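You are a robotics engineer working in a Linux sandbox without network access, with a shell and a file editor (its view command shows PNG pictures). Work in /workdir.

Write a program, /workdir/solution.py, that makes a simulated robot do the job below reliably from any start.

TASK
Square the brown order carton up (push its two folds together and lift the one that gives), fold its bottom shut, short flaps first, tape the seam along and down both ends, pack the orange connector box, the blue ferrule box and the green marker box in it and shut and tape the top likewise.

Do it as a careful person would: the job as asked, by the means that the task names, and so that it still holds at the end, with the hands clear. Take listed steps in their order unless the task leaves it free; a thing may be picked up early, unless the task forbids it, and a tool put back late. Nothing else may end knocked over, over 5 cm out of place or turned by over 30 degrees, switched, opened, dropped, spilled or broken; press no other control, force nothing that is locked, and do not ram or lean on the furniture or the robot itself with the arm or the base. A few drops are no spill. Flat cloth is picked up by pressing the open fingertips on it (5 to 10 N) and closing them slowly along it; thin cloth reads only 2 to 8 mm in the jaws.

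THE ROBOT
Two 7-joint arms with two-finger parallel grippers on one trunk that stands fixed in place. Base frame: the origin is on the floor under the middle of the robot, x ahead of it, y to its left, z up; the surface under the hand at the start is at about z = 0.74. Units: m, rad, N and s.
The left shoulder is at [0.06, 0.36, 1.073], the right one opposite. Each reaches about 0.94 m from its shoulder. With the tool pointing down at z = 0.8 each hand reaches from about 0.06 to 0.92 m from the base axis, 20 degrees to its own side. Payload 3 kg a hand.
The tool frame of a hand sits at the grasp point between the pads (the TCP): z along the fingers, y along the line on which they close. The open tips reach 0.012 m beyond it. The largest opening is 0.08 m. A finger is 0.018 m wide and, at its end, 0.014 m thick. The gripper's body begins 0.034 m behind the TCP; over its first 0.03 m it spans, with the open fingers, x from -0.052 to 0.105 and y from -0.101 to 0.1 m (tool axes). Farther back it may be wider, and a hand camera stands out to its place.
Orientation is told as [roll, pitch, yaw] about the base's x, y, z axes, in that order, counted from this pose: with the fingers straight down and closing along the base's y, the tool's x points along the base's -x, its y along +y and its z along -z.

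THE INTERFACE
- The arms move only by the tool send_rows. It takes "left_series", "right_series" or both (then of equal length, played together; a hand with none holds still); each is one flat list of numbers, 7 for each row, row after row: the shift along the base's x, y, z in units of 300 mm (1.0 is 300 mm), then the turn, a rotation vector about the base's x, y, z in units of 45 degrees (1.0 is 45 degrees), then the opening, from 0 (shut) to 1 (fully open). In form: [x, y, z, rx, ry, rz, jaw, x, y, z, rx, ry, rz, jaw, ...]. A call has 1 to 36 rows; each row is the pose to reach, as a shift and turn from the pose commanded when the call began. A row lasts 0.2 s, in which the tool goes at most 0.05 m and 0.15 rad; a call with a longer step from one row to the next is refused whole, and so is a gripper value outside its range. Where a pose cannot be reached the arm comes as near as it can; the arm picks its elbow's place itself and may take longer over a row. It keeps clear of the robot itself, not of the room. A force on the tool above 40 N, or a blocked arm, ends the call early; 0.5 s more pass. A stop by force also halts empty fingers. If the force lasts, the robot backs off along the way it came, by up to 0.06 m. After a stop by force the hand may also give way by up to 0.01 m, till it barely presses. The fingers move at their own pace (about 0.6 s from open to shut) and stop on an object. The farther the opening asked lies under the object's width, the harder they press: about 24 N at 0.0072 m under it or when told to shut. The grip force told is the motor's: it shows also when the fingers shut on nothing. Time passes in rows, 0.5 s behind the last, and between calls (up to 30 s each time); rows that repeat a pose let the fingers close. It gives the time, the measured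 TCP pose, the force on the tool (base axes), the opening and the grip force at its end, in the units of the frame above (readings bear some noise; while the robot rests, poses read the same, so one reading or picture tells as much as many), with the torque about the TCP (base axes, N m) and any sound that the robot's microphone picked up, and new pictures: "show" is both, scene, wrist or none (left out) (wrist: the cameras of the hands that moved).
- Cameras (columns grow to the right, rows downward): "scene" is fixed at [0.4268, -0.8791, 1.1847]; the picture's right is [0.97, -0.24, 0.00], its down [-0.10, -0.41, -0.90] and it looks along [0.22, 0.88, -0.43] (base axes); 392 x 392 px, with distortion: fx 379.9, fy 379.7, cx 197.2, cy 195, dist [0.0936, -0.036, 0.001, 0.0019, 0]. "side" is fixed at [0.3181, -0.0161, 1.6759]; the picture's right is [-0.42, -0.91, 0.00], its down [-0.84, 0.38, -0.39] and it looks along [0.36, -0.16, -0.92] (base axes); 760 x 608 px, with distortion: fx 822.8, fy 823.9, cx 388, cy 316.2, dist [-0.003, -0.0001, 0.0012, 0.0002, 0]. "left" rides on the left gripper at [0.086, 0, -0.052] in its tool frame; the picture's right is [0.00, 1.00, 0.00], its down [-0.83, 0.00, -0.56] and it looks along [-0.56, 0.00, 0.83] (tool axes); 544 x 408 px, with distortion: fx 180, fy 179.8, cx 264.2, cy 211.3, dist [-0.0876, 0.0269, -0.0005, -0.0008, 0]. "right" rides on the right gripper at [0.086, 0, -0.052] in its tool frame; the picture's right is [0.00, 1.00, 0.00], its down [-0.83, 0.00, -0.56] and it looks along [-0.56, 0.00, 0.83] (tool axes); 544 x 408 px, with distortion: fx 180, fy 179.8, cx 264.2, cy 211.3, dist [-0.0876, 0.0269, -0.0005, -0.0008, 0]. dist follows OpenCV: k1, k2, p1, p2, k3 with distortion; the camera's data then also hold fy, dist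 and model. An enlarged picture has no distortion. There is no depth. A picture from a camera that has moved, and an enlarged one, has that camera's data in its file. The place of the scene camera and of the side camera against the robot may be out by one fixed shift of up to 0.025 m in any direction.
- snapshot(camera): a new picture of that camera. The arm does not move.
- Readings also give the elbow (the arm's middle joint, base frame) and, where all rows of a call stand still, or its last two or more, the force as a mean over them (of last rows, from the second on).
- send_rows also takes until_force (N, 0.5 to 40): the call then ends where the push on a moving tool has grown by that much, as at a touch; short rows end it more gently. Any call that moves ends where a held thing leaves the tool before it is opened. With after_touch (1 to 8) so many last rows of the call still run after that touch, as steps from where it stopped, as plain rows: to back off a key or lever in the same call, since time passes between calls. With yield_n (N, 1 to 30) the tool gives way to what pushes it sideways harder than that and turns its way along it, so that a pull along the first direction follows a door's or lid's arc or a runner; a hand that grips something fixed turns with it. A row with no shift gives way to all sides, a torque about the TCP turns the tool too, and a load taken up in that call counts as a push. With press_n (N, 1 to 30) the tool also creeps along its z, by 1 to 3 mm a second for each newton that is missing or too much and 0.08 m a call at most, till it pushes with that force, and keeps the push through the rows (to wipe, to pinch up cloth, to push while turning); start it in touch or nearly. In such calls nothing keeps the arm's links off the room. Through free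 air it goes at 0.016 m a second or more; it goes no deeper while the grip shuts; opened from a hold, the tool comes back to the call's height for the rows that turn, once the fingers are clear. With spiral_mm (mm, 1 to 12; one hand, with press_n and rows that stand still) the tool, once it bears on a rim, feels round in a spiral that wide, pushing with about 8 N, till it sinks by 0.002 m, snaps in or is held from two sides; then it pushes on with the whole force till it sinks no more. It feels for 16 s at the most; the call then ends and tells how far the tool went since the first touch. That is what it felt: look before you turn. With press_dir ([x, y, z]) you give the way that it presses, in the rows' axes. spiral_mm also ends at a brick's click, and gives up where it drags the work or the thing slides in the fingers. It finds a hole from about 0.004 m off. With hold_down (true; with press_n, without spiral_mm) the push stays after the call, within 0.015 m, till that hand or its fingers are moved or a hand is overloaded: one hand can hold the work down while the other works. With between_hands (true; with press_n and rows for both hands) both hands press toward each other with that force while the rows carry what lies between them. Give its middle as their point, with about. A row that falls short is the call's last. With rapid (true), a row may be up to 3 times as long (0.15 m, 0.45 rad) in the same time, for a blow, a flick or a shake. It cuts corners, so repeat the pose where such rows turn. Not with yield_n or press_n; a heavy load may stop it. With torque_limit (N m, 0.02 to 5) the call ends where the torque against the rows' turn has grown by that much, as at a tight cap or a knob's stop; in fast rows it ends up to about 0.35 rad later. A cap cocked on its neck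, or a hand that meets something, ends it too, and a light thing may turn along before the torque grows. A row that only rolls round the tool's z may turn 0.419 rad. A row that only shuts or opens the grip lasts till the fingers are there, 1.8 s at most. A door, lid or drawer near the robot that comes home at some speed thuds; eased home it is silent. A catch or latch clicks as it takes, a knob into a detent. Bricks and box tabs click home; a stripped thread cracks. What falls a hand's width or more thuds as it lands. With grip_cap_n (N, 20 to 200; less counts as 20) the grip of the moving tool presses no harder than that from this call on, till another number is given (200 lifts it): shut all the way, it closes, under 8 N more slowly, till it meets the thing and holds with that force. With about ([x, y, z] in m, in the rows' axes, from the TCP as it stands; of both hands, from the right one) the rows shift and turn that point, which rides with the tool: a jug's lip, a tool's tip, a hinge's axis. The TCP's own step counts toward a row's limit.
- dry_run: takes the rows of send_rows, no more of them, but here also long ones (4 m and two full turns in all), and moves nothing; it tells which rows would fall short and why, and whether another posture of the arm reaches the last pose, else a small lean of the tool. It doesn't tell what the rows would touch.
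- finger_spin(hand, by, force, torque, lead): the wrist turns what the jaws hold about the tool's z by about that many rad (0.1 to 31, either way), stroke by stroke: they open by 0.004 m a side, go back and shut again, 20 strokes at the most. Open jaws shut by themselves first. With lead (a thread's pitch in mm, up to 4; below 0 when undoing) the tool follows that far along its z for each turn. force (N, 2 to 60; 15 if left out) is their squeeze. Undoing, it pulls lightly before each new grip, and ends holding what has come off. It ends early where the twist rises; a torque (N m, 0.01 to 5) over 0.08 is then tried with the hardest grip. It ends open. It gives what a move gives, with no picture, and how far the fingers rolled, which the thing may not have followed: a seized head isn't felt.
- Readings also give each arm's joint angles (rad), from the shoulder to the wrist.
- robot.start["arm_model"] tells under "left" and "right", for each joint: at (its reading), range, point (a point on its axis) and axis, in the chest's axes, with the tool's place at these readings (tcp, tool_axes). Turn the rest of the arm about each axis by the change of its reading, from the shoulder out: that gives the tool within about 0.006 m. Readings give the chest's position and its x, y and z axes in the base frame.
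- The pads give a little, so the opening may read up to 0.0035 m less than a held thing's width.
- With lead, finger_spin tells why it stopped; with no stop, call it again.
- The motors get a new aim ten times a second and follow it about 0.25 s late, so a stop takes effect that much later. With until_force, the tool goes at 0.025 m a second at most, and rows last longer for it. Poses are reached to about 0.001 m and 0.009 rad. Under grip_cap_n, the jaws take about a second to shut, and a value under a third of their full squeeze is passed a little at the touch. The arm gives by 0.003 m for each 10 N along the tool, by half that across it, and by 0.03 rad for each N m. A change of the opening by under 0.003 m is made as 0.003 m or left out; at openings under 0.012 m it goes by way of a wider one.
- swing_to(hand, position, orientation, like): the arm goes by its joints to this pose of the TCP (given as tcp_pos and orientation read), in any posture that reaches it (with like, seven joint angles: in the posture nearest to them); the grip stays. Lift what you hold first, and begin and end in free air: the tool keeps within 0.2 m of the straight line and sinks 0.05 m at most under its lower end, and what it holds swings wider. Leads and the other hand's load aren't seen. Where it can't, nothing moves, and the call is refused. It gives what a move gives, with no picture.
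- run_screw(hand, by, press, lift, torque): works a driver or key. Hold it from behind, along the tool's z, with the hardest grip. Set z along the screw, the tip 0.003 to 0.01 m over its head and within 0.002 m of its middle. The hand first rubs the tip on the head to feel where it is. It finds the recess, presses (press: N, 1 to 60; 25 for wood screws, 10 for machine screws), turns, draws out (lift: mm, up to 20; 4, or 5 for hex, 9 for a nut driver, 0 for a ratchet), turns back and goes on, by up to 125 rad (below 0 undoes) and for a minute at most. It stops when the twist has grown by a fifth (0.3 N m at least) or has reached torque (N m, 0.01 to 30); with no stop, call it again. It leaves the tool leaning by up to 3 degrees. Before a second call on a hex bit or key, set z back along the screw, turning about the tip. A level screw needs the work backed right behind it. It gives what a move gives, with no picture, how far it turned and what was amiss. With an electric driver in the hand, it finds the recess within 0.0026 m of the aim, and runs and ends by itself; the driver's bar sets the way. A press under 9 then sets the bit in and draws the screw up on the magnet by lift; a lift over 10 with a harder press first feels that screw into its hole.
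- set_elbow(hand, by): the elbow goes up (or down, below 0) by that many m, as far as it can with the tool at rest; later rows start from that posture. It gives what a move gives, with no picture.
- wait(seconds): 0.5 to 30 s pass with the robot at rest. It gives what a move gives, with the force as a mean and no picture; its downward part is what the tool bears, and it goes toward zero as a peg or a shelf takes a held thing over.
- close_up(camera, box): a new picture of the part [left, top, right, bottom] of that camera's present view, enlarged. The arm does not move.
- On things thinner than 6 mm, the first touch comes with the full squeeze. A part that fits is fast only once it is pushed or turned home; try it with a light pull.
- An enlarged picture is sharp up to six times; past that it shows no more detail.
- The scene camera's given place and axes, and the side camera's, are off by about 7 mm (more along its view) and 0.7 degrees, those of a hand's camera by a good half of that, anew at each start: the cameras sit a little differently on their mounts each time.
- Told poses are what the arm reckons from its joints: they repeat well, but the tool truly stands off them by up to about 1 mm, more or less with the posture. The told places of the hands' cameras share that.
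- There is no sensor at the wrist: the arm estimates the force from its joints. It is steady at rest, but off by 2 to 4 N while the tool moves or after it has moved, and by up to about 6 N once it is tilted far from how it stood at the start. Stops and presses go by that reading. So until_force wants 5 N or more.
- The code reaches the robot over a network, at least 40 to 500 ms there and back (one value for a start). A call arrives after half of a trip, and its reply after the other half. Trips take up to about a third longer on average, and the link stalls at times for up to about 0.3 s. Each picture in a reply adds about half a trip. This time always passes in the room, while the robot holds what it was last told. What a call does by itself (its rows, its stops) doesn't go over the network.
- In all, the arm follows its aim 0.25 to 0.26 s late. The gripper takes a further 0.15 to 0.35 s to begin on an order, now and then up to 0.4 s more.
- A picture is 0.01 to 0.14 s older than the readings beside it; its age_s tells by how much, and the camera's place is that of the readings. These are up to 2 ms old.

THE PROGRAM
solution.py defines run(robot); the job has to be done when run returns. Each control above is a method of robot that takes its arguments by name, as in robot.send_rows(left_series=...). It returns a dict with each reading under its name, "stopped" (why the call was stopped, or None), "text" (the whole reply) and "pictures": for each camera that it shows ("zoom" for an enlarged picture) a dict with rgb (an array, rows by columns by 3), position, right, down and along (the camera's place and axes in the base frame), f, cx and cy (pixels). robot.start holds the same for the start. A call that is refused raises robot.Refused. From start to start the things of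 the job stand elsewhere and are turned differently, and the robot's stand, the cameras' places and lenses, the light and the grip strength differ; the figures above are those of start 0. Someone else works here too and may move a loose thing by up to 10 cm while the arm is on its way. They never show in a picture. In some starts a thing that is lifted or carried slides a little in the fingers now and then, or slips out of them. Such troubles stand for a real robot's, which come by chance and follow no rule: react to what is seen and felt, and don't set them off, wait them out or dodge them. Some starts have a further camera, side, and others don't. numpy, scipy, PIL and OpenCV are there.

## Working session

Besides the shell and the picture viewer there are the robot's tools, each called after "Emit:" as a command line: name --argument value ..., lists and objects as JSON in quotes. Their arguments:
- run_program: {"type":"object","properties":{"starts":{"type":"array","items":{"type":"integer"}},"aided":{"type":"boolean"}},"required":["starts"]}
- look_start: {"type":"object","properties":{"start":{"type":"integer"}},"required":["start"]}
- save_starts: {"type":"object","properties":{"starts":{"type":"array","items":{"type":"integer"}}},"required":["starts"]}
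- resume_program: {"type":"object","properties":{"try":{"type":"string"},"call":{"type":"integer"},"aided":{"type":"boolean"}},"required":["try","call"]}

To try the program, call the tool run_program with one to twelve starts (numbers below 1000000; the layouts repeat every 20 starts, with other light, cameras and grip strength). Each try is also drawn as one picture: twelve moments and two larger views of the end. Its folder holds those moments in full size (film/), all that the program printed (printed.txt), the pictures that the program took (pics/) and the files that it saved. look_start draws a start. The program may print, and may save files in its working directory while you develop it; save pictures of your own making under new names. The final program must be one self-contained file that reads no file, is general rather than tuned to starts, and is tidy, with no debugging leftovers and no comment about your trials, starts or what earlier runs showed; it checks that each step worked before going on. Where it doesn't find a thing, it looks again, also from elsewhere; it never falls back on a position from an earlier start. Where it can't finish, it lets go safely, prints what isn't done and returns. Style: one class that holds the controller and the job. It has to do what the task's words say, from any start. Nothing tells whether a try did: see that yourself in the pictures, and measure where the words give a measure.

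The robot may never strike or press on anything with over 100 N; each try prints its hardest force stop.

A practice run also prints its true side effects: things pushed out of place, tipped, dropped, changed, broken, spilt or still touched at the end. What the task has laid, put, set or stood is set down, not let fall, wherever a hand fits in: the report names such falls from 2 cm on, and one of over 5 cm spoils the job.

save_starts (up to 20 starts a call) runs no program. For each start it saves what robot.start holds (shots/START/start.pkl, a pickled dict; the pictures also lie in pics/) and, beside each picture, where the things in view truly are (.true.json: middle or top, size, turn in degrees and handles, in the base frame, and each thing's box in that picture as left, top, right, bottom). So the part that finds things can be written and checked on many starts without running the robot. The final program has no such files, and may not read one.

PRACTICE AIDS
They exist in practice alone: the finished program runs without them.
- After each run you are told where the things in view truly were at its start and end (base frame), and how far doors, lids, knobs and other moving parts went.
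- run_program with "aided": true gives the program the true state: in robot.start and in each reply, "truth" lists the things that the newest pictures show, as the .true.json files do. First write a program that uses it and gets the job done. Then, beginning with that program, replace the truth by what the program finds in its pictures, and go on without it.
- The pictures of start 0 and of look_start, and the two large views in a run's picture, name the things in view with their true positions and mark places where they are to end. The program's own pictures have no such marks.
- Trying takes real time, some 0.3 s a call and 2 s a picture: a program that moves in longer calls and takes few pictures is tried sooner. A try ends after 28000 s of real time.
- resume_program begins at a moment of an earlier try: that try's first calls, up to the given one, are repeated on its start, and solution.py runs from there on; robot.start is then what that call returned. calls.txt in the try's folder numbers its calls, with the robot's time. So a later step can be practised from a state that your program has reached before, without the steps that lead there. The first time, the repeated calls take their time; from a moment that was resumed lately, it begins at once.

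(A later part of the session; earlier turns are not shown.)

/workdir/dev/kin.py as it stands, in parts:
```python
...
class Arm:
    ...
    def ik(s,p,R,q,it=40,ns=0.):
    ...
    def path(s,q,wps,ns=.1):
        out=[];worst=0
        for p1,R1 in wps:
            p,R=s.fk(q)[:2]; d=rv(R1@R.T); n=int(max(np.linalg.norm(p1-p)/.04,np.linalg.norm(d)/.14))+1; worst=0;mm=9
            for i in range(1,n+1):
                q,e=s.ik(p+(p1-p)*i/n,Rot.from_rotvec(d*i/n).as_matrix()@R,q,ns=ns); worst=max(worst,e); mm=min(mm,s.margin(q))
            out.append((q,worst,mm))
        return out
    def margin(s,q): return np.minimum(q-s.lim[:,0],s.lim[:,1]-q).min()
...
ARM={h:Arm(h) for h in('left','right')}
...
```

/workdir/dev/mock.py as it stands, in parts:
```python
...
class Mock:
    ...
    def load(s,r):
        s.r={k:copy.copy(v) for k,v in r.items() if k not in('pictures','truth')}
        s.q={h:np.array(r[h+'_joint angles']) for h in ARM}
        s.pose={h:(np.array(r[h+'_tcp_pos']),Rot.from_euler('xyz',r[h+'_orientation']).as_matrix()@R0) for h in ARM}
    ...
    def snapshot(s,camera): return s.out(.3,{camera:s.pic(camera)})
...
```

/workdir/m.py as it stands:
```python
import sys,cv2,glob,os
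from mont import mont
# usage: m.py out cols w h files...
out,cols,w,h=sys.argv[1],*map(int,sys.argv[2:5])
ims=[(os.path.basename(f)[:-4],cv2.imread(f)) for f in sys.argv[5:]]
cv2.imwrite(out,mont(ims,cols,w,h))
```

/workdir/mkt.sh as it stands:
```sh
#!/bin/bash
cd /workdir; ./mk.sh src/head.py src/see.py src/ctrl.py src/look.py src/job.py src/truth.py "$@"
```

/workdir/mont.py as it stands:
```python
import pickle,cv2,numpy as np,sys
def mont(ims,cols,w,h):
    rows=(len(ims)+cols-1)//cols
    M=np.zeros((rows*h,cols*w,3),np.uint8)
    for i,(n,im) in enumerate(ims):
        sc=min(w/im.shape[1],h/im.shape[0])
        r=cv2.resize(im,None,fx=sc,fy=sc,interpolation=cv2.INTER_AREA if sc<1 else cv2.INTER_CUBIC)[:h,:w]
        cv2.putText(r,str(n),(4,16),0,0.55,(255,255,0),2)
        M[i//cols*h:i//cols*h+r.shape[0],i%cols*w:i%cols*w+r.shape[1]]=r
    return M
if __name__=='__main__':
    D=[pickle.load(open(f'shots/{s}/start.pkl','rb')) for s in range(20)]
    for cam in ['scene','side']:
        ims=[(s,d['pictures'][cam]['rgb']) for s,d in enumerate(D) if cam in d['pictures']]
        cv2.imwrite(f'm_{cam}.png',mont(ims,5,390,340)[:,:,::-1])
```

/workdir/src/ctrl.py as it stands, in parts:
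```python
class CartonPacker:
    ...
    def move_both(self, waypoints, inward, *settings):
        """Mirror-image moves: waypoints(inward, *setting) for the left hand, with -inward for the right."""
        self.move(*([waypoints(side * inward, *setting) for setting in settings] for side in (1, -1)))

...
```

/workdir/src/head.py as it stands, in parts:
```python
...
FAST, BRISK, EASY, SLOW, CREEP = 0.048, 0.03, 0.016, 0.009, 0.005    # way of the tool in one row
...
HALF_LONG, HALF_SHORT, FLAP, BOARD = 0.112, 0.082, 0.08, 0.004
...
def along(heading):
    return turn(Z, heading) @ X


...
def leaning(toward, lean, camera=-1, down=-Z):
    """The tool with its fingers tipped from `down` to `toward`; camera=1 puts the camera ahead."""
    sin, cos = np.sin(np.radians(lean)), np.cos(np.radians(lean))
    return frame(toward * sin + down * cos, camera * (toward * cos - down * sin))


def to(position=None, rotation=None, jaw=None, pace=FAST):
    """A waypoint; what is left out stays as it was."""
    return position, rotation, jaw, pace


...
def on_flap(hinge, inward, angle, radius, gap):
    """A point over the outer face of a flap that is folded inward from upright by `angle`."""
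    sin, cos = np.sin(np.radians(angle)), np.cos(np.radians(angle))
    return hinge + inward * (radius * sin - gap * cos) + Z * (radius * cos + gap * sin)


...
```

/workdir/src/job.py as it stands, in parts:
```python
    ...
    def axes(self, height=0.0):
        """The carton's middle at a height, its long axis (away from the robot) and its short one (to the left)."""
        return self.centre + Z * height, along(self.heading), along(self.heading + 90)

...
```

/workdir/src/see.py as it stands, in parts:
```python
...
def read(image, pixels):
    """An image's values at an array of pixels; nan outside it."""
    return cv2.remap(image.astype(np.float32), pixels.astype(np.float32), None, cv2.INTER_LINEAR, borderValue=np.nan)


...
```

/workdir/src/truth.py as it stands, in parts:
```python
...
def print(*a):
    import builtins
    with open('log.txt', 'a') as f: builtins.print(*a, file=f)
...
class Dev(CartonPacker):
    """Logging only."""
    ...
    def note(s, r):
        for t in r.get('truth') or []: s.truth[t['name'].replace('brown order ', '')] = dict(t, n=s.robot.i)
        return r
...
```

```bash
cd /workdir; for r in runs/058_*; do echo $r $(tail -1 $r/log.txt | cut -c1-90) "| slips" $(grep -c "left the tool" $r/log.txt) "taped F" $(grep -c "taped False" $r/log.txt) "touch" $(grep -c "stopped in" $r/log.txt); done; echo; sed -n 12,36p runs/058_start113/log.txt | cut -c1-170; echo; tail -14 runs/058_start119/log.txt | cut -c1-230; echo; tail -20 runs/058_start123/log.txt | cut -c1-200
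```

```text
runs/058_start112 The carton is packed and taped. | slips 1 taped F 0 touch 1
runs/058_start113 Stopped: could not take the blue ferrule box. Not done: square the carton up, fold the bot | slips 0 taped F 0 touch 0
runs/058_start114 The carton is packed and taped. | slips 2 taped F 0 touch 2
runs/058_start115 The carton is packed and taped. | slips 0 taped F 0 touch 0
runs/058_start116 The carton is packed and taped. | slips 0 taped F 0 touch 0
runs/058_start117 The carton is packed and taped. | slips 1 taped F 1 touch 1
runs/058_start118 The carton is packed and taped. | slips 0 taped F 0 touch 0
runs/058_start119 Stopped: stopped in row 21 (right hand): the force on the tool passed its limit at 40 N (t | slips 0 taped F 0 touch 2
runs/058_start120 The carton is packed and taped. | slips 0 taped F 0 touch 1
runs/058_start121 The carton is packed and taped. | slips 1 taped F 1 touch 1
runs/058_start122 The carton is packed and taped. | slips 2 taped F 0 touch 2
runs/058_start123 Stopped: lost sight of what the right hand was to take. Not done: tape the bottom, turn th | slips 3 taped F 0 touch 3

    V5 blue ferrule box [0.347 0.307] 30 
#16 t21 pick_box<park_box |l p[0.347 0.307 0.811] e[ 0.3 -0.   7.4] left hand out of reach, approached as far as the arm can: row 2 (row 2: joint 4 at its end (1 is at th
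#17 t22 pick_box<park_box |l p[0.347 0.307 0.81 ] e[ 0.3 -0.3 44.8] left hand out of reach, approached as far as the arm can: row 1 (row 1: joint 4 at its end (1 is at th
    V6 between True [0.347 0.307] 30
#19 t24 pick_box<park_box |l p[0.347 0.307 0.81 ] w0.0 g26 M[-0.2 -0.1 -0.1] 
#20 t26 pick_box<park_box |l p[0.347 0.307 0.865] 
#21 t27 pick_box<park_box |l p[0.347 0.307 0.87 ] 
    V7 blue ferrule box [0.346 0.308] 30 
#23 t29 pick_box<park_box |l p[0.347 0.308 0.81 ] e[ 0.2 -0.   5.6] left hand out of reach, approached as far as the arm can: row 2 (row 2: joint 4 at its end (1 is at th
#24 t30 pick_box<park_box |l p[0.346 0.308 0.808] e[ 0.   0.4 42.6] left hand out of reach, approached as far as the arm can: row 1 (row 1: joint 4 at its end (1 is at th
    V8 between True [0.346 0.308] 30
#26 t31 pick_box<park_box |l p[0.346 0.308 0.808] w0.0 g24 M[ 0.  -0.1  0. ] 
#27 t33 pick_box<park_box |l p[0.346 0.308 0.81 ] e[ -0.4   0.5 -55.4] left hand out of reach, approached as far as the arm can: row 2 (row 2: joint 4 at its end (1 is at
#28 t35 pick_box<park_box |l p[0.347 0.307 0.87 ] 
    V9 blue ferrule box [0.347 0.307] 30 
#30 t36 pick_box<park_box |l p[0.347 0.308 0.811] e[0.3 0.9 6.6] left hand out of reach, approached as far as the arm can: row 2 (row 2: joint 4 at its end (1 is at the s
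#31 t37 pick_box<park_box |l p[0.347 0.307 0.809] e[ 0.  -0.3 43.8] left hand out of reach, approached as far as the arm can: row 1 (row 1: joint 4 at its end (1 is at th
    V10 between True [0.347 0.307] 30
#33 t38 pick_box<park_box |l p[0.346 0.308 0.809] w0.0 g24 M[ 0. -0.  0.] 
#34 t40 pick_box<park_box |l p[0.347 0.308 0.811] e[  0.2   0.3 -53.8] left hand out of reach, approached as far as the arm can: row 2 (row 2: joint 4 at its end (1 is at
#35 t41 pick_box<park_box |l p[0.347 0.308 0.87 ] 
    V11 blue ferrule box [0.346 0.308] 30 
#37 t43 pick_box<park_box |l p[0.347 0.308 0.81 ] e[0.4 0.5 5.9] left hand out of reach, approached as far as the arm can: row 2 (row 2: joint 4 at its end (1 is at the s
#38 t44 pick_box<park_box |l p[0.347 0.308 0.808] e[ 0.3 -0.  43. ] left hand out of reach, approached as far as the arm can: row 1 (row 1: joint 4 at its end (1 is at th
    V12 between True [0.346 0.308] 30

    V29 taped True
#151 t343 turn_over<<module> |l p[0.481 0.218 0.86 ] e[-0.1  2.4 -0.5] |r p[0.533 0.03  0.86 ] e[ 1.3 -3.3 -0.2] F[-0. -5.  2.] 
#152 t347 roll<turn_over |l p[0.436 0.201 0.854] F[-6.  9.  2.] |r p[0.489 0.014 0.853] F[  1. -11.   1.] 
#153 t349 turn_over<<module> |l p[0.431 0.213 0.851] e[ 0.3 -5.8  0.4] |r p[0.487 0.006 0.851] e[-4.   6.6  0.7] 
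#154 t354 turn_over<<module> |l p[0.434 0.204 0.87 ] e[-0.3  4.   0.2] F[-4.  6.  3.] |r p[0.486 0.014 0.87 ] e[ 1.7 -3.3  0.4] F[ 1. -6.  3.] 
#155 t358 roll<turn_over |l p[0.453 0.207 0.807] F[-8. 10.  2.] |r p[0.507 0.02  0.808] F[  5. -12.   1.] 
#156 t362 turn_over<<module> |l p[0.428 0.306 0.993] e[ 2.7 -5.9  1. ] |r p[ 0.53  -0.077  0.991] e[-4.7  6.2 -0.4] 
#157 t366 overlook<find_carton |l p[0.417 0.274 1.079] e[ 2.2 -5.8  0.7] |r p[ 0.41  -0.053  1.078] e[-4.8  7.3 -0.5] 
    V30 carton [0.463 0.112] 12.5 d[-2.  2.] -2.9 [ 3.  2.  1. -0.  3.] cpu0.1
       flaps [2. 1. 0. 3.] 
#160 t375 spread_top<pack |l p[0.448 0.18  0.992] |r p[0.478 0.044 0.992] 
#161 t380 spread_top<pack |l p[0.59  0.14  0.912] e[ 29.6   5.6 -80. ] |r p[0.337 0.085 0.914] e[-28.8  -6.2 -78.3] stopped in row 21 (right hand): the force on the tool passed its limit at 40 N (the readings are from after th
#162 t383 let_go<<module> |l p[0.604 0.143 1.1  ] |r p[0.321 0.081 1.1  ] 
Stopped: stopped in row 21 (right hand): the force on the tool passed its limit at 40 N (the readings are from after the stop); the commanded pose is now the measured one. Not done: pack the boxes, fold the top, tape the top.

    V23 handle 7.7 mm 1.6 deg
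#97 t197 bring_gun<tape_near_half |r p[ 0.427 -0.046  1.145] F[-2. -1. -6.] w21.8 g41 M[-0.  -0.  -0.2] 
    V24 handle 6.5 mm 1.0 deg
#99 t199 tape_along<tape_near_half |r p[0.479 0.117 1.128] F[-1. -1. -5.] w21.8 g41 M[-0.2 -0.  -0. ] 
#100 t205 tape_along<tape_near_half |r p[0.398 0.1   1.114] e[  1.3   0.7 -17.7] F[-0. -1.  6.] w21.8 g41 M[-0.1 -0.2 -0.1] heard: rip, rip, rip, rip 
#101 t213 tape_down<tape_near_half |l p[0.629 0.148 0.935] |r p[0.243 0.067 1.05 ] e[-0.5 -0.4 -5.7] w21.8 g41 M[-0.3  0.  -0.1] 
#102 t217 tape_down<tape_near_half |l p[0.616 0.146 0.904] |r p[0.205 0.059 0.994] e[-0.8 -0.2 -5.4] F[-2. -1. -5.] w21.8 g41 M[-0.3 -0.  -0.2] 
#103 t218 tape_down<tape_near_half |r p[0.207 0.059 0.993] F[-2.  0. -5.] w21.8 g41 M[-0.2  0.1 -0.2] 
#104 t224 tape_down<tape_near_half |r p[0.216 0.061 0.952] e[ 9.4  1.6 -1.3] F[-13.  -3.  -4.] w21.8 g41 M[-0.4  0.8 -0.1] heard: rip, rip 
#105 t226 tape_down<tape_near_half |r p[0.288 0.077 1.035] e[2.  1.  0.2] F[-8. -2. -5.] w22.1 g41 M[-0.5  0.8 -0.2] heard: snap 
#106 t229 tape_down<tape_near_half |l p[0.63  0.148 1.028] |r p[ 0.393 -0.075  1.113] e[3.6 0.6 1.5] F[-1. -1. -5.] w21.8 g41 M[-0.1 -0.  -0.1] 
#107 t232 lay_gun_down<put_gun_back |r p[ 0.438 -0.241  0.901] e[ 16.6 199.  102.2] w0.0 g31 M[-0.1 -0.  -0. ] stopped in row 13 (right hand): the held thing left the tool; the commanded pose is now t
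#108 t237 minding_gun<__exit__ |l p[0.458 0.277 1.082] |r p[ 0.449 -0.281  1.076] 
#109 t238 minding_gun<__exit__ |l p[0.45 0.28 1.08] |r p[ 0.45 -0.28  1.08] 
#112 t242 seek<find_gun |r p[ 0.378 -0.242  1.08 ] 
#114 t244 seek<find_gun |r p[ 0.377 -0.15   1.08 ] 
#116 t246 seek<find_gun |r p[ 0.378 -0.361  1.08 ] 
#118 t248 seek<find_gun |r p[ 0.3   -0.242  1.08 ] 
#120 t251 let_go<<module> |l p[0.45 0.28 1.12] |r p[ 0.3   -0.241  1.12 ] 
Stopped: lost sight of what the right hand was to take. Not done: tape the bottom, turn the carton over, pack the boxes, fold the top, tape the top.
```

```bash
cd /workdir && grep -H "left the tool\|passed its\|stopped in" runs/058_*/log.txt | sed 's/runs.058_start//; s/.log.txt:/ /; s/the held thing.*//; s/stopped in//' | cut -c1-190; python m.py v.png 3 440 340 runs/058_start119/film/11* $(ls runs/058_start119/pics/*.png | tail -2) runs/058_start123/film/11* $(ls runs/058_start123/pics/*.png | tail -5 | sed -n '1p;3p')
```

```text
112 #87 t227 lay_gun_down<put_gun_back |r p[ 0.515 -0.46   0.82 ] e[-24.4  66.8  22.4] w0.0 g22 M[ 0.  -0.2 -0.1]  row 22 (right hand): 
114 #13 t21 carry_box<park_box |l p[0.789 0.317 0.813] e[-11.3  -8.2 -39. ] w0.0 g19 M[-0.   0.   0.1]  row 14 (left hand): 
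114 #196 t471 carry_box<pack_box |l p[0.713 0.315 0.95 ] e[242.9 194.3 -43.9] w0.0 g14 M[0.2 0.1 0.1]  row 6 (left hand): 
117 #173 t460 carry_box<pack_box |l p[0.802 0.322 0.943] e[276.  193.3 -45.9]  row 5 (left hand): 
119 #161 t380 spread_top<pack |l p[0.59  0.14  0.912] e[ 29.6   5.6 -80. ] |r p[0.337 0.085 0.914] e[-28.8  -6.2 -78.3]  row 21 (right hand): the force on the tool passed its limit at 40 N (
119 Stopped:  row 21 (right hand): the force on the tool passed its limit at 40 N (the readings are from after the stop); the commanded pose is now the measured one. Not done: pack the boxes
120 #17 t26 pick_box<park_box |l p[0.556 0.158 0.788] e[-1.2  0.5 22.5]  row 3 (left hand): the force on the tool changed by as much as was asked; the commanded pose now li
121 #259 t714 bring_gun<tape_near_half |r p[ 0.443 -0.138  0.988] e[ -1.2 -92.3 -79.6] w0.0 g27 M[-0.1  0.1  0.1]  row 10 (right hand): 
122 #141 t332 lay_gun_down<put_gun_back |r p[ 0.461 -0.331  0.867] e[-61.4 232.8  68.8] w0.0 g21 M[-0.1  0.2 -0.2] heard: thud  row 18 (right hand): 
122 #289 t705 lay_gun_down<put_gun_back |r p[ 0.479 -0.397  0.847] e[-45.1 165.7  48.9] w0.0 g23 M[0.  0.1 0. ]  row 20 (right hand): 
123 #27 t43 carry_box<park_box |l p[0.461 0.225 0.816] e[-178.8 -100.1  -40.2] w0.0 g32 M[-0.1  0.2 -0.1]  row 5 (left hand): 
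123 #36 t55 carry_box<park_box |l p[0.563 0.281 0.816] e[-77.1 -43.9 -40.4] w0.0 g32 M[-0.1  0.2 -0.1]  row 7 (left hand): 
123 #107 t232 lay_gun_down<put_gun_back |r p[ 0.438 -0.241  0.901] e[ 16.6 199.  102.2] w0.0 g31 M[-0.1 -0.  -0. ]  row 13 (right hand): 
```

View /workdir/v.png

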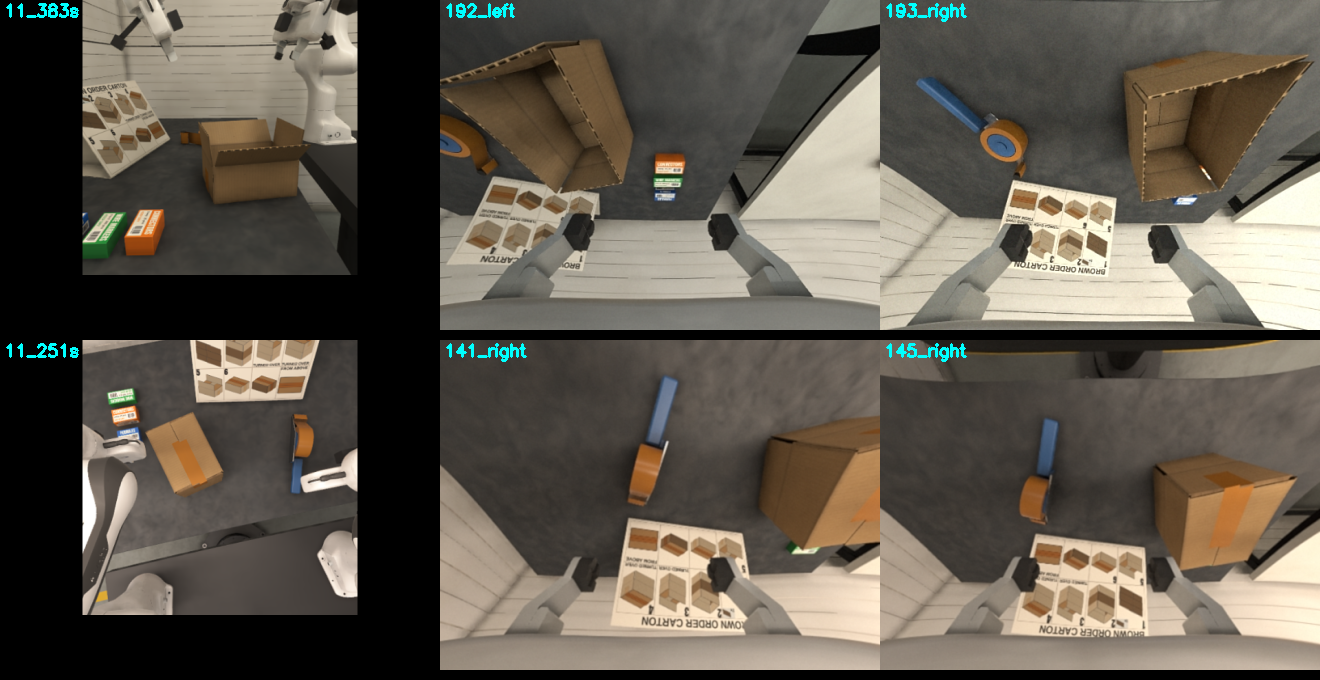

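```bash
cd /workdir && cat dev/replay.py; cat > dev/z7.py <<'E'

class _Step(Dev):
    def tell(s):
        for c in ('scene', 'left'): s.note(s.robot.snapshot(camera=c))
        print('   ', ' '.join('%s=%s/%.0f' % (''.join(w[0] if w != 'back' else 'k' for w in n.split()[1:]), t['centre'], t['now']) for n, t in sorted(s.truth.items()) if 'now' in t and ('left' in n or 'right' in n) and 'bottom' not in n), s.reading['right_joint angles'], s.reading['left_joint angles'])
    def spread_top(self):
        def inside(half, inward, angle, radius, gap=0.0125, pace=SLOW):
            hinge = self.centre + Z * (self.height - 0.006) - inward * half
            return to(on_flap(hinge, inward, angle, radius, -gap), leaning(inward, 22), 1, pace)
        way = [(0, 0.13, 0.028, FAST), (0, 0.073, 0.028, BRISK), (0, 0.073), (-25, 0.072), (-45, 0.063), (-70, 0.058),
               (-92, 0.058), (-60, 0.06, 0.0125, 0.02), (-30, 0.08, 0.0125, BRISK), (0, 0.15, 0.0125, FAST)]
        _, ahead, left = self.axes()
        self.move_both(partial(inside, HALF_SHORT), -left, *way); self.tell()
        try:
            for w in way[:7]: self.move_both(partial(inside, HALF_LONG), -ahead, w); self.tell()
        except RuntimeError: self.tell()
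        raise SystemExit
def run(robot):
    try: _Step(robot).run()
    except SystemExit: pass
E
R="'058_start119',160" ./mkt.sh dev/z7.py
```

```text
import os as _os, pickle as _pk, time as _tm
class _Rec:
    """Development only: records every reply; with RESUME it feeds the recorded ones back first."""
    def __init__(s,robot):
        s.rb=robot; s.Refused=robot.Refused; s.i=0; s.upto=0
        _os.makedirs('rep',exist_ok=True)
        if RESUME:
            s.src='/workdir/runs/'+RESUME[0]+'/rep/'; s.upto=RESUME[1]
            s.start=s.old(0)
        else:
            s.start=robot.start; s.put(0,('start',robot.start))
    def old(s,i):
        f=_os.path.realpath(s.src+'%d.pkl'%i); _os.symlink(f,'rep/%d.pkl'%i)
        s.name,r=_pk.load(open(f,'rb'))
        if isinstance(r,dict) and 'left_tcp_pos' in r: s.rd=r
        return r
    def put(s,i,r): _pk.dump(r,open('rep/%d.pkl'%i,'wb'))
    def __getattr__(s,name):
        def call(**kw):
            s.i+=1
            if s.i<=s.upto:
                r=s.old(s.i)
                if s.name!=name: raise RuntimeError('replay out of step at %d: %s vs %s'%(s.i,s.name,name))
                if s.i==s.upto:
                    print('======== live from here',s.i)
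                    if hasattr(type(s.rb),'load'): s.rb.load(s.rd); s.rb.n=s.i
            else:
                try: r=getattr(s.rb,name)(**kw)
                except s.Refused as e: r=('refused',str(e))
                s.put(s.i,(name,r))
            if isinstance(r,tuple): raise s.Refused(r[1])
            return r
        return call
_run=run
def run(robot):
    try: _run(_Rec(robot))
    except Exception:
        import traceback; print('Traceback',traceback.format_exc()[-700:])
```

Emit:
resume_program --try "058_start119" --call 160 --aided true

```text
start 119: the program ran to its end; ended at 394 s after 23 calls; force stops 0; side effects: oc carton left top is still touched; oc carton right top is still touched; picture: runs/059_start119/film.png
truly, at the start (base frame, m): brown order carton middle [0.417, 0.032, 0.742], turned -10.0 degrees; orange connector box middle [0.404, 0.239, 0.76], turned 95.0 degrees; brown order carton inside top [0.409, -0.012, 0.823], turned -10.0 degrees; blue ferrule box middle [0.719, 0.178, 0.758], turned -4.0 degrees; green marker box middle [0.567, 0.216, 0.756], turned 36.0 degrees; brown order carton back bottom flap middle [0.559, -0.085, 0.751], turned to 0.0 degrees (shut 90.0, open 0.0); blue tape gun middle [0.507, -0.33, 0.769], turned 30.0 degrees; brown order carton back wall middle [0.574, 0.005, 0.751], turned to 178.0 degrees (shut 90.0, open 0.0); brown order carton front bottom flap middle [0.401, -0.058, 0.742], turned to 0.0 degrees (shut 90.0, open 0.0); brown order carton left top flap middle [0.402, 0.124, 0.748], turned to 0.0 degrees (shut 90.0, open 0.0); brown order carton front top flap middle [0.432, 0.122, 0.742], turned to 0.0 degrees (shut 90.0, open 0.0); brown order carton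 left bottom flap middle [0.372, -0.049, 0.748], turned to 0.0 degrees (shut 90.0, open 0.0); brown order carton back top flap middle [0.59, 0.095, 0.751], turned to 0.0 degrees (shut 90.0, open 0.0); brown order carton right top flap middle [0.619, 0.086, 0.745], turned to -0.0 degrees (shut 90.0, open 0.0); carton leaflet middle [0.871, -0.183, 0.873], turned -104.0 degrees; brown order carton left wall middle [0.387, 0.037, 0.748], turned to 2.0 degrees (shut 90.0, open 0.0)
truly, at the end (base frame, m): brown order carton middle [0.48, 0.031, 0.792], turned -170.0 degrees; orange connector box middle [0.639, 0.326, 0.76], turned 90.0 degrees; brown order carton inside top [0.465, 0.112, 0.748], turned -170.0 degrees; blue ferrule box middle [0.8, 0.321, 0.758], turned -90.0 degrees; green marker box middle [0.719, 0.326, 0.756], turned 90.0 degrees; brown order carton right top flap middle [0.313, 0.082, 0.838], turned to -91.4 degrees (shut 90.0, open 0.0); brown order carton left top flap middle [0.612, 0.141, 0.838], turned to -92.2 degrees (shut 90.0, open 0.0); brown order carton right wall middle [0.352, 0.091, 0.792], turned to 87.6 degrees (shut 90.0, open 0.0); brown order carton left wall middle [0.572, 0.132, 0.792], turned to 87.6 degrees (shut 90.0, open 0.0); brown order carton left bottom flap middle [0.533, 0.123, 0.746], turned to 89.9 degrees (shut 90.0, open 0.0); brown order carton back wall middle [0.444, 0.191, 0.792], turned to 92.4 degrees (shut 90.0, open 0.0); brown order carton front top flap middle [0.485, 0.004, 0.872], turned to -44.0 degrees (shut 90.0, open 0.0); brown order carton back top flap middle [0.439, 0.219, 0.872], turned to -44.4 degrees (shut 90.0, open 0.0); brown order carton back bottom flap middle [0.452, 0.151, 0.742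], turned to 90.1 degrees (shut 90.0, open 0.0); brown order carton front bottom flap middle [0.473, 0.072, 0.742], turned to 90.2 degrees (shut 90.0, open 0.0); carton leaflet middle [0.871, -0.183, 0.873], turned -104.0 degrees
truly, parts that move: brown order carton back bottom flap turns from 90 (shut) to 0 (open) degrees: 0 at the start, -0.7 to 90.3 on the way, 90.1 at the end; brown order carton back wall turns from 90 (shut) to 0 (open) degrees: 178 at the start, 90.3 to 178 on the way, 92.4 at the end; brown order carton front bottom flap turns from 90 (shut) to 0 (open) degrees: 0 at the start, -0.7 to 90.3 on the way, 90.2 at the end; brown order carton left top flap turns from 90 (shut) to 0 (open) degrees: 0 at the start, -92.2 to 0.4 on the way, -92.2 at the end; brown order carton front top flap turns from 90 (shut) to 0 (open) degrees: 0 at the start, -44.2 to 2 on the way, -44 at the end; brown order carton left bottom flap turns from 90 (shut) to 0 (open) degrees: 0 at the start, 0 to 167.6 on the way, 89.9 at the end; brown order carton back top flap turns from 90 (shut) to 0 (open) degrees: 0 at the start, -44.6 to 1.3 on the way, -44.4 at the end; brown order carton right top flap turns from 90 (shut) to 0 (open) degrees: -0 at the start, -91.4 to -0 on the way, -91.4 at the end
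```

```bash
cd /workdir; tail -18 runs/059_start119/log.txt | cut -c1-330
```

```text
       flaps [2. 1. 0. 3.] 
======== live from here 160
#160 t375 spread_top<pack |l p[0.448 0.18  0.992] |r p[0.478 0.044 0.992] 
    ltf=[0.571, 0.136, 0.88]/0 lw=[0.571, 0.136, 0.792]/88 rtf=[0.352, 0.088, 0.88]/0 rw=[0.352, 0.088, 0.792]/88 [0.588, 0.129, 0.124, 2.18, 0.494, 0.71, -1.429] [0.625, -0.335, -0.262, 2.707, 0.428, 0.585, -1.323]
#163 t384 spread_top<pack |l p[0.544 0.131 0.972] |r p[0.381 0.094 0.972] 
    ltf=[0.571, 0.136, 0.88]/0 lw=[0.571, 0.136, 0.792]/88 rtf=[0.352, 0.088, 0.88]/0 rw=[0.352, 0.088, 0.792]/88 [0.904, 0.07, 0.075, 2.337, -0.557, 0.522, 1.223] [0.675, 0.269, -0.326, 1.955, 0.304, 1.278, -2.714]
#166 t385 spread_top<pack |l p[0.544 0.13  0.916] |r p[0.38  0.094 0.915] 
    ltf=[0.571, 0.136, 0.88]/0 lw=[0.571, 0.136, 0.792]/88 rtf=[0.352, 0.088, 0.88]/0 rw=[0.352, 0.088, 0.792]/88 [0.913, 0.19, 0.045, 2.342, -0.707, 0.414, 1.368] [0.702, 0.361, -0.347, 1.99, 0.358, 1.171, -2.768]
#169 t387 spread_top<pack |l p[0.559 0.135 0.915] |r p[0.366 0.091 0.915] 
    ltf=[0.573, 0.136, 0.88]/-3 lw=[0.571, 0.136, 0.792]/88 rtf=[0.352, 0.088, 0.88]/-1 rw=[0.352, 0.088, 0.792]/88 [0.925, 0.166, 0.051, 2.374, -0.721, 0.414, 1.398] [0.681, 0.394, -0.347, 1.939, 0.358, 1.192, -2.779]
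#172 t389 spread_top<pack |l p[0.59  0.14  0.913] F[-5.  0.  2.] |r p[0.335 0.084 0.912] 
    ltf=[0.587, 0.135, 0.877]/-23 lw=[0.572, 0.132, 0.792]/88 rtf=[0.337, 0.088, 0.877]/-22 rw=[0.352, 0.091, 0.792]/88 [0.953, 0.122, 0.065, 2.438, -0.757, 0.412, 1.471] [0.635, 0.473, -0.34, 1.824, 0.365, 1.237, -2.8]
#175 t390 spread_top<pack |l p[0.606 0.144 0.896] |r p[0.319 0.08  0.897] e[ 0.4 -0.1  1.5] 
    ltf=[0.6, 0.138, 0.868]/-45 lw=[0.572, 0.132, 0.792]/88 rtf=[0.325, 0.085, 0.869]/-43 rw=[0.352, 0.092, 0.792]/88 [0.972, 0.136, 0.061, 2.463, -0.829, 0.393, 1.566] [0.607, 0.539, -0.33, 1.763, 0.375, 1.239, -2.819]
#178 t392 spread_top<pack |l p[0.621 0.148 0.874] |r p[0.305 0.078 0.875] e[0.2 0.4 1.2] 
    ltf=[0.61, 0.14, 0.852]/-71 lw=[0.572, 0.132, 0.792]/88 rtf=[0.315, 0.083, 0.853]/-70 rw=[0.352, 0.091, 0.792]/88 [0.997, 0.176, 0.049, 2.473, -0.925, 0.365, 1.682] [0.578, 0.611, -0.316, 1.707, 0.386, 1.227, -2.838]
#181 t394 spread_top<pack |l p[0.63  0.15  0.854] e[0.4 0.9 1.3] F[-4.  3.  5.] |r p[0.296 0.076 0.854] e[-0.1  0.1  1.7] 
    ltf=[0.612, 0.141, 0.838]/-92 lw=[0.572, 0.132, 0.792]/88 rtf=[0.313, 0.082, 0.838]/-91 rw=[0.352, 0.091, 0.792]/88 [1.086, 0.222, -0.038, 2.473, -0.997, 0.326, 1.773] [0.583, 0.67, -0.333, 1.672, 0.415, 1.213, -2.864]
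```

```bash
cd /workdir && ls runs/059_start119/film; cat > dev/z8.py <<'E'

class _Same(_Step):
    def spread_top(self):
        try: Dev.spread_top(self)
        except RuntimeError: print(self.reading['text'][:1800]); self.tell()
        raise SystemExit
def run(robot):
    try: _Same(robot).run()
    except SystemExit: pass
E
python - <<'E'
import pickle
for i in (160,161):
    n,r=pickle.load(open('/workdir/runs/058_start119/rep/%d.pkl'%i,'rb')); print(r['text'][:1500]); print()
E
R="'058_start119',160" ./mkt.sh dev/z7.py dev/z8.py
```

```text
00_0s.png
01_26s.png
02_53s.png
03_83s.png
04_108s.png
05_143s.png
06_191s.png
07_240s.png
08_308s.png
09_380s.png
10_389s.png
11_394s.png
t: 374.8
left_tcp_pos: [0.4478, 0.1805, 0.9925]
left_orientation: [0.001, -0.382, -1.354]
left_contact_force: [-1.1, 0.3, 0.3]
left_moment: [0.01, -0.17, 0.04]
left_grip_width: 0.08
left_grasp_force: 0.1
left_joint angles: [0.625, -0.335, -0.262, 2.707, 0.428, 0.585, -1.323]
left_elbow: [0.0491, 0.3942, 1.398]
right_tcp_pos: [0.4778, 0.0444, 0.9917]
right_orientation: [0.0, -0.377, 1.782]
right_contact_force: [-1.0, 1.4, 0.5]
right_moment: [-0.21, -0.08, -0.21]
right_grip_width: 0.0799
right_grasp_force: 0.1
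right_joint angles: [0.588, 0.129, 0.124, 2.18, 0.494, 0.71, -1.429]
right_elbow: [0.1549, -0.2839, 1.376]
left joints allow a turn about the tool's z of: [3.316, -3.665]
right joints allow a turn about the tool's z of: [3.491, -2.269]
chest position: [-0.0004, 0.0001, 1.0731]
chest axes: [[1.0, 0.0, 0.0001], [0.0, 1.0, 0.0], [-0.0001, 0.0, 1.0]]

t: 379.5
left_tcp_pos: [0.5896, 0.1395, 0.912]
left_orientation: [-0.002, -0.386, -2.92]
left_contact_force: [-2.8, -1.0, -0.7]
left_moment: [-0.01, -0.1, -0.16]
left_grip_width: 0.08
left_grasp_force: 0.0
left_joint angles: [0.639, 0.473, -0.34, 1.826, 0.363, 1.234, -2.798]
left_elbow: [0.2478, 0.255, 1.3191]
right_tcp_pos: [0.3369, 0.0846, 0.9137]
right_orientation: [-0.002, -0.382, 0.22]
right_contact_force: [2.5, 1.7, 2.4]
right_moment: [-0.24, 0.13, -0.04]
right_grip_width: 0.0798
right_grasp_force: 0.1
right_joint angles: [0.951, 0.122, 0.065, 2.435, -0.75, 0.415, 1.463]
right_elbow: [0.125, -0.2588, 1.3769]
left joints allow a turn about the tool's z of: [0.873, -5.061]
right joints allow a turn about the tool's z of: [0.524, -5.061]
chest position: [-0.0, 0.0001, 1.0731]
chest axes: [[1.0, 0.0, -0.0002], [0.0, 1.0, -0.0001], [0.0002, 0.0001, 1.0]]
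stops so far: 1, the hardest at 40 N
stopped in row 21 (right hand): the force on the tool passed its limit at 40 N (the readings are from after the stop); the commanded pose is now the measured one
```

Emit:
resume_program --try "058_start119" --call 160 --aided true

```text
start 119: the program ran to its end; ended at 393 s after 5 calls; force stops 0; side effects: none; picture: runs/060_start119/film.png
truly, at the start (base frame, m): brown order carton middle [0.417, 0.032, 0.742], turned -10.0 degrees; orange connector box middle [0.404, 0.239, 0.76], turned 95.0 degrees; brown order carton inside top [0.409, -0.012, 0.823], turned -10.0 degrees; blue ferrule box middle [0.719, 0.178, 0.758], turned -4.0 degrees; green marker box middle [0.567, 0.216, 0.756], turned 36.0 degrees; brown order carton back bottom flap middle [0.559, -0.085, 0.751], turned to 0.0 degrees (shut 90.0, open 0.0); blue tape gun middle [0.507, -0.33, 0.769], turned 30.0 degrees; brown order carton back wall middle [0.574, 0.005, 0.751], turned to 178.0 degrees (shut 90.0, open 0.0); brown order carton front bottom flap middle [0.401, -0.058, 0.742], turned to 0.0 degrees (shut 90.0, open 0.0); brown order carton left top flap middle [0.402, 0.124, 0.748], turned to 0.0 degrees (shut 90.0, open 0.0); brown order carton front top flap middle [0.432, 0.122, 0.742], turned to 0.0 degrees (shut 90.0, open 0.0); brown order carton left bottom flap middle [0.372, -0.049, 0.748], turned to 0.0 degrees (shut 90.0, open 0.0); brown order carton back top flap middle [0.59, 0.095, 0.751], turned to 0.0 degrees (shut 90.0, open 0.0); brown order carton right top flap middle [0.619, 0.086, 0.745], turned to -0.0 degrees (shut 90.0, open 0.0); carton leaflet middle [0.871, -0.183, 0.873], turned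 -104.0 degrees; brown order carton left wall middle [0.387, 0.037, 0.748], turned to 2.0 degrees (shut 90.0, open 0.0)
truly, at the end (base frame, m): brown order carton middle [0.481, 0.033, 0.792], turned -169.0 degrees; orange connector box middle [0.639, 0.326, 0.76], turned 90.0 degrees; brown order carton inside top [0.466, 0.113, 0.748], turned -169.0 degrees; blue ferrule box middle [0.8, 0.321, 0.758], turned -90.0 degrees; green marker box middle [0.719, 0.326, 0.756], turned 90.0 degrees; brown order carton back top flap middle [0.439, 0.22, 0.872], turned to -44.4 degrees (shut 90.0, open 0.0); brown order carton front top flap middle [0.486, 0.005, 0.872], turned to -44.0 degrees (shut 90.0, open 0.0); brown order carton right top flap middle [0.326, 0.086, 0.869], turned to -42.6 degrees (shut 90.0, open 0.0); brown order carton back wall middle [0.444, 0.192, 0.792], turned to 92.4 degrees (shut 90.0, open 0.0); brown order carton left top flap middle [0.599, 0.139, 0.869], turned to -43.0 degrees (shut 90.0, open 0.0); brown order carton right wall middle [0.352, 0.092, 0.792], turned to 87.6 degrees (shut 90.0, open 0.0); brown order carton left wall middle [0.572, 0.133, 0.792], turned to 87.6 degrees (shut 90.0, open 0.0); brown order carton back bottom flap middle [0.452, 0.152, 0.742], turned to 90.1 degrees (shut 90.0, open 0.0); brown order carton front bottom flap middle [0.473, 0.073, 0.742], turned to 90.2 degrees (shut 90.0, open 0.0); brown order carton right bottom flap middle [0.392, 0.101, 0.746], turned to 89.9 degrees (shut 90.0, open 0.0); brown order carton left bottom flap middle [0.533, 0.124, 0.746], turned to 89.9 degrees (shut 90.0, open 0.0)
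truly, parts that move: brown order carton back bottom flap turns from 90 (shut) to 0 (open) degrees: 0 at the start, 0 to 90.1 on the way, 90.1 at the end; brown order carton back wall turns from 90 (shut) to 0 (open) degrees: 178 at the start, 92.4 to 178 on the way, 92.4 at the end; brown order carton front bottom flap turns from 90 (shut) to 0 (open) degrees: 0 at the start, 0 to 90.2 on the way, 90.2 at the end; brown order carton left top flap turns from 90 (shut) to 0 (open) degrees: 0 at the start, -43 to 0.2 on the way, -43 at the end; brown order carton front top flap turns from 90 (shut) to 0 (open) degrees: 0 at the start, -44.2 to 0 on the way, -44 at the end; brown order carton left bottom flap turns from 90 (shut) to 0 (open) degrees: 0 at the start, 0 to 89.9 on the way, 89.9 at the end; brown order carton back top flap turns from 90 (shut) to 0 (open) degrees: 0 at the start, -44.6 to 0 on the way, -44.4 at the end; brown order carton right top flap turns from 90 (shut) to 0 (open) degrees: -0 at the start, -42.6 to -0 on the way, -42.6 at the end
```

```bash
cd /workdir; sed -n '/live from/,$p' runs/060_start119/log.txt | grep -v "^left\|^right\|^chest" | cut -c1-330; ls runs/060_start119/film
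```

```text
======== live from here 160
#160 t375 spread_top<spread_top |l p[0.448 0.18  0.992] |r p[0.478 0.044 0.992] 
#161 t387 spread_top<spread_top |l p[0.56  0.134 0.992] |r p[0.366 0.09  0.992] 
#162 t392 overlook<find_carton |l p[0.42  0.275 1.074] |r p[ 0.41  -0.051  1.074] 
#163 t393 overlook<find_carton |l p[0.413 0.282 1.078] |r p[ 0.413 -0.058  1.079] 
    V31 carton [0.462 0.113] 10.3 d[-0.  1.] -2.2 err[0.5 0.9] -0.2 age0 [  2. -46. -45. -43. -45.] cpu0.1
       flaps [-46. -45. -43. -45.] kbf=90 ktf=-44 kw=92 fbf=90 ftf=-44 lbf=90 ltf=-43 lw=88 rbf=90 rtf=-43 rw=88
00_367s.png
01_367s.png
02_367s.png
03_387s.png
04_387s.png
05_387s.png
06_387s.png
07_387s.png
08_387s.png
09_393s.png
10_393s.png
11_393s.png
```

```bash
cd /workdir && python - <<'E'
import pickle
n,r=pickle.load(open('/workdir/runs/058_start113/rep/17.pkl','rb')); print([l for l in r['text'].split('\n') if 'reach' in l or 'left_joint' in l or 'left_elbow' in l])
E
cat dev/kin.py | head -50; cat > /tmp/r.py <<'E'
import sys; sys.path.insert(0,'/workdir/dev')
from kin import *
exec(open('/workdir/src/head.py').read())
a=ARM['left']
S=np.array([.06,.36,0])
for lean in (0,17,25,35):
  for rel in (0,45,-45,90,-90):
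    out=[]
    for d in (-45,-20,0,15):
      q=np.array([0,0,0,2.3,0,.9,0.]); best=None
      for r in np.arange(.42,.15,-.01):
        p=S+along(d)*r+Z*.762; R=leaning(-along(d+rel),lean,1)
        if r>.415: 
            for t in np.linspace(0,1,10): q,e=a.ik(p+Z*.2*(1-t),leaning(-along(d+rel*t),lean*t,1),q,ns=.1)
        q,e=a.ik(p,R,q,ns=.1)
        if e>1e-3 or q[3]>2.97 or a.margin(q)<.02: break
        best=r
      out.append('%.2f'%best if best else 'none')
    print(lean,rel,out)
E
python /tmp/r.py
```

```text
['left_joint angles: [1.553, -0.026, -1.45, 3.033, -0.26, 0.117, -2.26]', 'left_elbow: [0.1421, 0.36, 1.3889]', 'left hand out of reach, approached as far as the arm can: row 1 (row 1: joint 4 at its end (1 is at the shoulder); short by 0.014 m and 0.0 rad)']
import numpy as np, pickle, glob, sys
sys.path.insert(0,'/workdir/dev')
from scipy.spatial.transform import Rotation as Rot
exec(open('/workdir/dev/base.py').read().split('_print=print')[0])
S=pickle.load(open('/workdir/shots/18/start.pkl','rb'))
CH=np.array([0,0,1.073])
def rod(a,t):
    K=np.array([[0,-a[2],a[1]],[a[2],0,-a[0]],[-a[1],a[0],0]]); return np.eye(3)+np.sin(t)*K+(1-np.cos(t))*K@K
class Arm:
    def __init__(s,h):
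        m=S['arm_model'][h]; s.h=h
        s.q0=np.array(m['at']); s.lim=np.array(m['range']); s.P=np.array(m['point'])+CH; s.ax=np.array([unit(a) for a in m['axis']])
        s.tcp=np.array(m['tcp'])+CH; s.T=np.array(m['tool_axes']).T
    def fk(s,q):
        R=np.eye(3); t=np.zeros(3); P=[];AX=[]
        for i in range(7):
            p=R@s.P[i]+t; a=R@s.ax[i]; P.append(p); AX.append(a)
            Ri=rod(a,q[i]-s.q0[i]); R=Ri@R; t=Ri@(t-p)+p
        return R@s.tcp+t,R@s.T,np.array(P),np.array(AX)
    def ik(s,p,R,q,it=40,ns=0.):
        q=q.copy()
        for k in range(it):
            pp,RR,P,AX=s.fk(q); e=np.r_[p-pp,rv(R@RR.T)*.3]
            if np.abs(e).max()<2e-4 and k>1: break
            J=np.r_[np.cross(AX,pp-P).T,AX.T*.3]
            w=np.ones(7)
            for _ in range(3):
                Jw=J*w; Ji=Jw.T@np.linalg.inv(Jw@Jw.T+1e-4*np.eye(6)); dq=w*(Ji@e)
                if ns:
                    m=np.minimum(q-s.lim[:,0],s.lim[:,1]-q); g=np.sign(s.lim.mean(1)-q)*np.maximum(0,.5-m)
                    dq+=ns*w*((np.eye(7)-Ji@Jw)@g)
                bad=((q+dq<s.lim[:,0])|(q+dq>s.lim[:,1]))&(w>0)
                if not bad.any(): break
                w[bad]=0
            q=np.clip(q+dq*min(1,.3/max(1e-9,np.abs(dq).max())),s.lim[:,0],s.lim[:,1])
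        return q,np.linalg.norm(e)
    def path(s,q,wps,ns=.1):
        out=[];worst=0
        for p1,R1 in wps:
            p,R=s.fk(q)[:2]; d=rv(R1@R.T); n=int(max(np.linalg.norm(p1-p)/.04,np.linalg.norm(d)/.14))+1; worst=0;mm=9
            for i in range(1,n+1):
                q,e=s.ik(p+(p1-p)*i/n,Rot.from_rotvec(d*i/n).as_matrix()@R,q,ns=ns); worst=max(worst,e); mm=min(mm,s.margin(q))
            out.append((q,worst,mm))
        return out
    def margin(s,q): return np.minimum(q-s.lim[:,0],s.lim[:,1]-q).min()
    def sols(s,p,R,n=30,seed=0):
        rng=np.random.default_rng(seed); out=[]
        for i in range(n):
            q,e=s.ik(p,R,rng.uniform(s.lim[:,0],s.lim[:,1])*.6+.4*s.q0,it=80,ns=.3)
            if e<1e-3: out.append(q)
0 0 ['0.29', '0.30', '0.30', '0.30']
0 45 ['0.29', '0.30', '0.30', '0.30']
0 -45 ['0.28', '0.30', '0.30', '0.30']
0 90 ['0.30', '0.30', '0.30', '0.30']
0 -90 ['0.28', '0.30', '0.30', '0.30']
17 0 ['0.24', '0.25', '0.25', '0.25']
17 45 ['0.26', '0.25', '0.24', '0.24']
17 -45 ['0.23', '0.24', '0.24', '0.25']
17 90 ['0.27', '0.21', '0.22', '0.22']
17 -90 ['0.22', '0.22', '0.22', '0.21']
25 0 ['0.21', '0.21', '0.22', '0.22']
25 45 ['0.23', '0.22', '0.22', '0.22']
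25 -45 ['0.21', '0.22', '0.22', '0.22']
25 90 ['0.23', '0.22', '0.22', '0.22']
25 -90 ['0.22', '0.22', '0.22', '0.22']
35 0 ['0.17', '0.17', '0.17', '0.17']
35 45 ['0.19', '0.19', '0.18', '0.18']
35 -45 ['0.18', '0.18', '0.18', '0.19']
35 90 ['0.22', '0.21', '0.21', '0.21']
35 -90 ['0.21', '0.21', '0.21', '0.21']
```

```bash
cd /workdir && python - <<'E'
import pickle,glob
for f in [sorted(glob.glob('runs/053_start111/views/*'))[k] for k in (15,16,17,-1)]+sorted(glob.glob('runs/054_start111/views/*'))[-2:]:
    kind,pics,st,truth,rd=pickle.load(open(f,'rb')); print(f[5:],truth.get('blue tape gun'))
E
ls runs/058_start123/views | tail -6; python dev/vv.py v.png 3 0.8 'runs/053_start111/views/01[6789]*' 'runs/054_start111/views/02[45]*'; cat dev/vv.py
```

```text
053_start111/views/016_seek.pkl {'name': 'blue tape gun', 'centre': [0.518, -0.307, 0.789], 'size': [0.307, 0.125, 0.058], 'yaw': 71.0, 'tilt': 90, 'foot_top_z': [0.676, 0.903], 'handles': [[0.488, -0.396, 0.772]], 'n': 76}
053_start111/views/017_seek.pkl {'name': 'blue tape gun', 'centre': [0.518, -0.307, 0.789], 'size': [0.307, 0.125, 0.058], 'yaw': 71.0, 'tilt': 90, 'foot_top_z': [0.676, 0.903], 'handles': [[0.488, -0.396, 0.772]], 'n': 78}
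053_start111/views/018_seek.pkl {'name': 'blue tape gun', 'centre': [0.518, -0.307, 0.789], 'size': [0.307, 0.125, 0.058], 'yaw': 71.0, 'tilt': 90, 'foot_top_z': [0.676, 0.903], 'handles': [[0.488, -0.396, 0.772]], 'n': 80}
053_start111/views/115_seek.pkl {'name': 'blue tape gun', 'centre': [0.517, -0.305, 0.789], 'size': [0.307, 0.125, 0.058], 'yaw': 74.0, 'tilt': 90, 'foot_top_z': [0.676, 0.903], 'handles': [[0.492, -0.394, 0.772]], 'n': 301}
054_start111/views/027_seek.pkl {'name': 'blue tape gun', 'centre': [0.561, -0.018, 0.827], 'size': [0.307, 0.125, 0.058], 'yaw': 176.0, 'tilt': 90, 'foot_top_z': [0.671, 0.983], 'handles': [[0.61, -0.021, 0.908]], 'n': 119}
054_start111/views/028_seek.pkl {'name': 'blue tape gun', 'centre': [0.561, -0.018, 0.827], 'size': [0.307, 0.125, 0.058], 'yaw': 176.0, 'tilt': 90, 'foot_top_z': [0.671, 0.983], 'handles': [[0.61, -0.021, 0.908]], 'n': 121}
024_handle_in_fingers.pkl
025_seek.pkl
026_seek.pkl
027_seek.pkl
028_seek.pkl
029_seek.pkl
import sys,pickle,glob,numpy as np,cv2
# vv.py out cols scale file[:idx[:l,t,r,b]]...
out,cols,sc=sys.argv[1],int(sys.argv[2]),float(sys.argv[3]); ims=[]
for a in sys.argv[4:]:
    f,*o=a.split(':')
    for g in sorted(glob.glob(f)):
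        P=pickle.load(open(g,'rb'))[1]
        for i,p in enumerate(P):
            if o and o[0] and int(o[0])!=i: continue
            im=p['rgb'][...,::-1]
            if len(o)>1: l,t,r,b=map(int,o[1].split(',')); im=im[t:b,l:r]
            im=cv2.resize(np.ascontiguousarray(im),None,fx=sc,fy=sc,interpolation=cv2.INTER_CUBIC if sc>1 else cv2.INTER_AREA)
            cv2.putText(im,g.split('start')[1].replace('/views/',' ')[:-4]+' %d'%i,(2,12),0,.42,(0,255,255),1); ims.append(im)
h,w=max(i.shape[0] for i in ims),max(i.shape[1] for i in ims); R=-(-len(ims)//cols); S=np.zeros((R*h,cols*w,3),np.uint8)
for k,i in enumerate(ims): S[k//cols*h:k//cols*h+i.shape[0],k%cols*w:k%cols*w+i.shape[1]]=i
cv2.imwrite(out,S)
```

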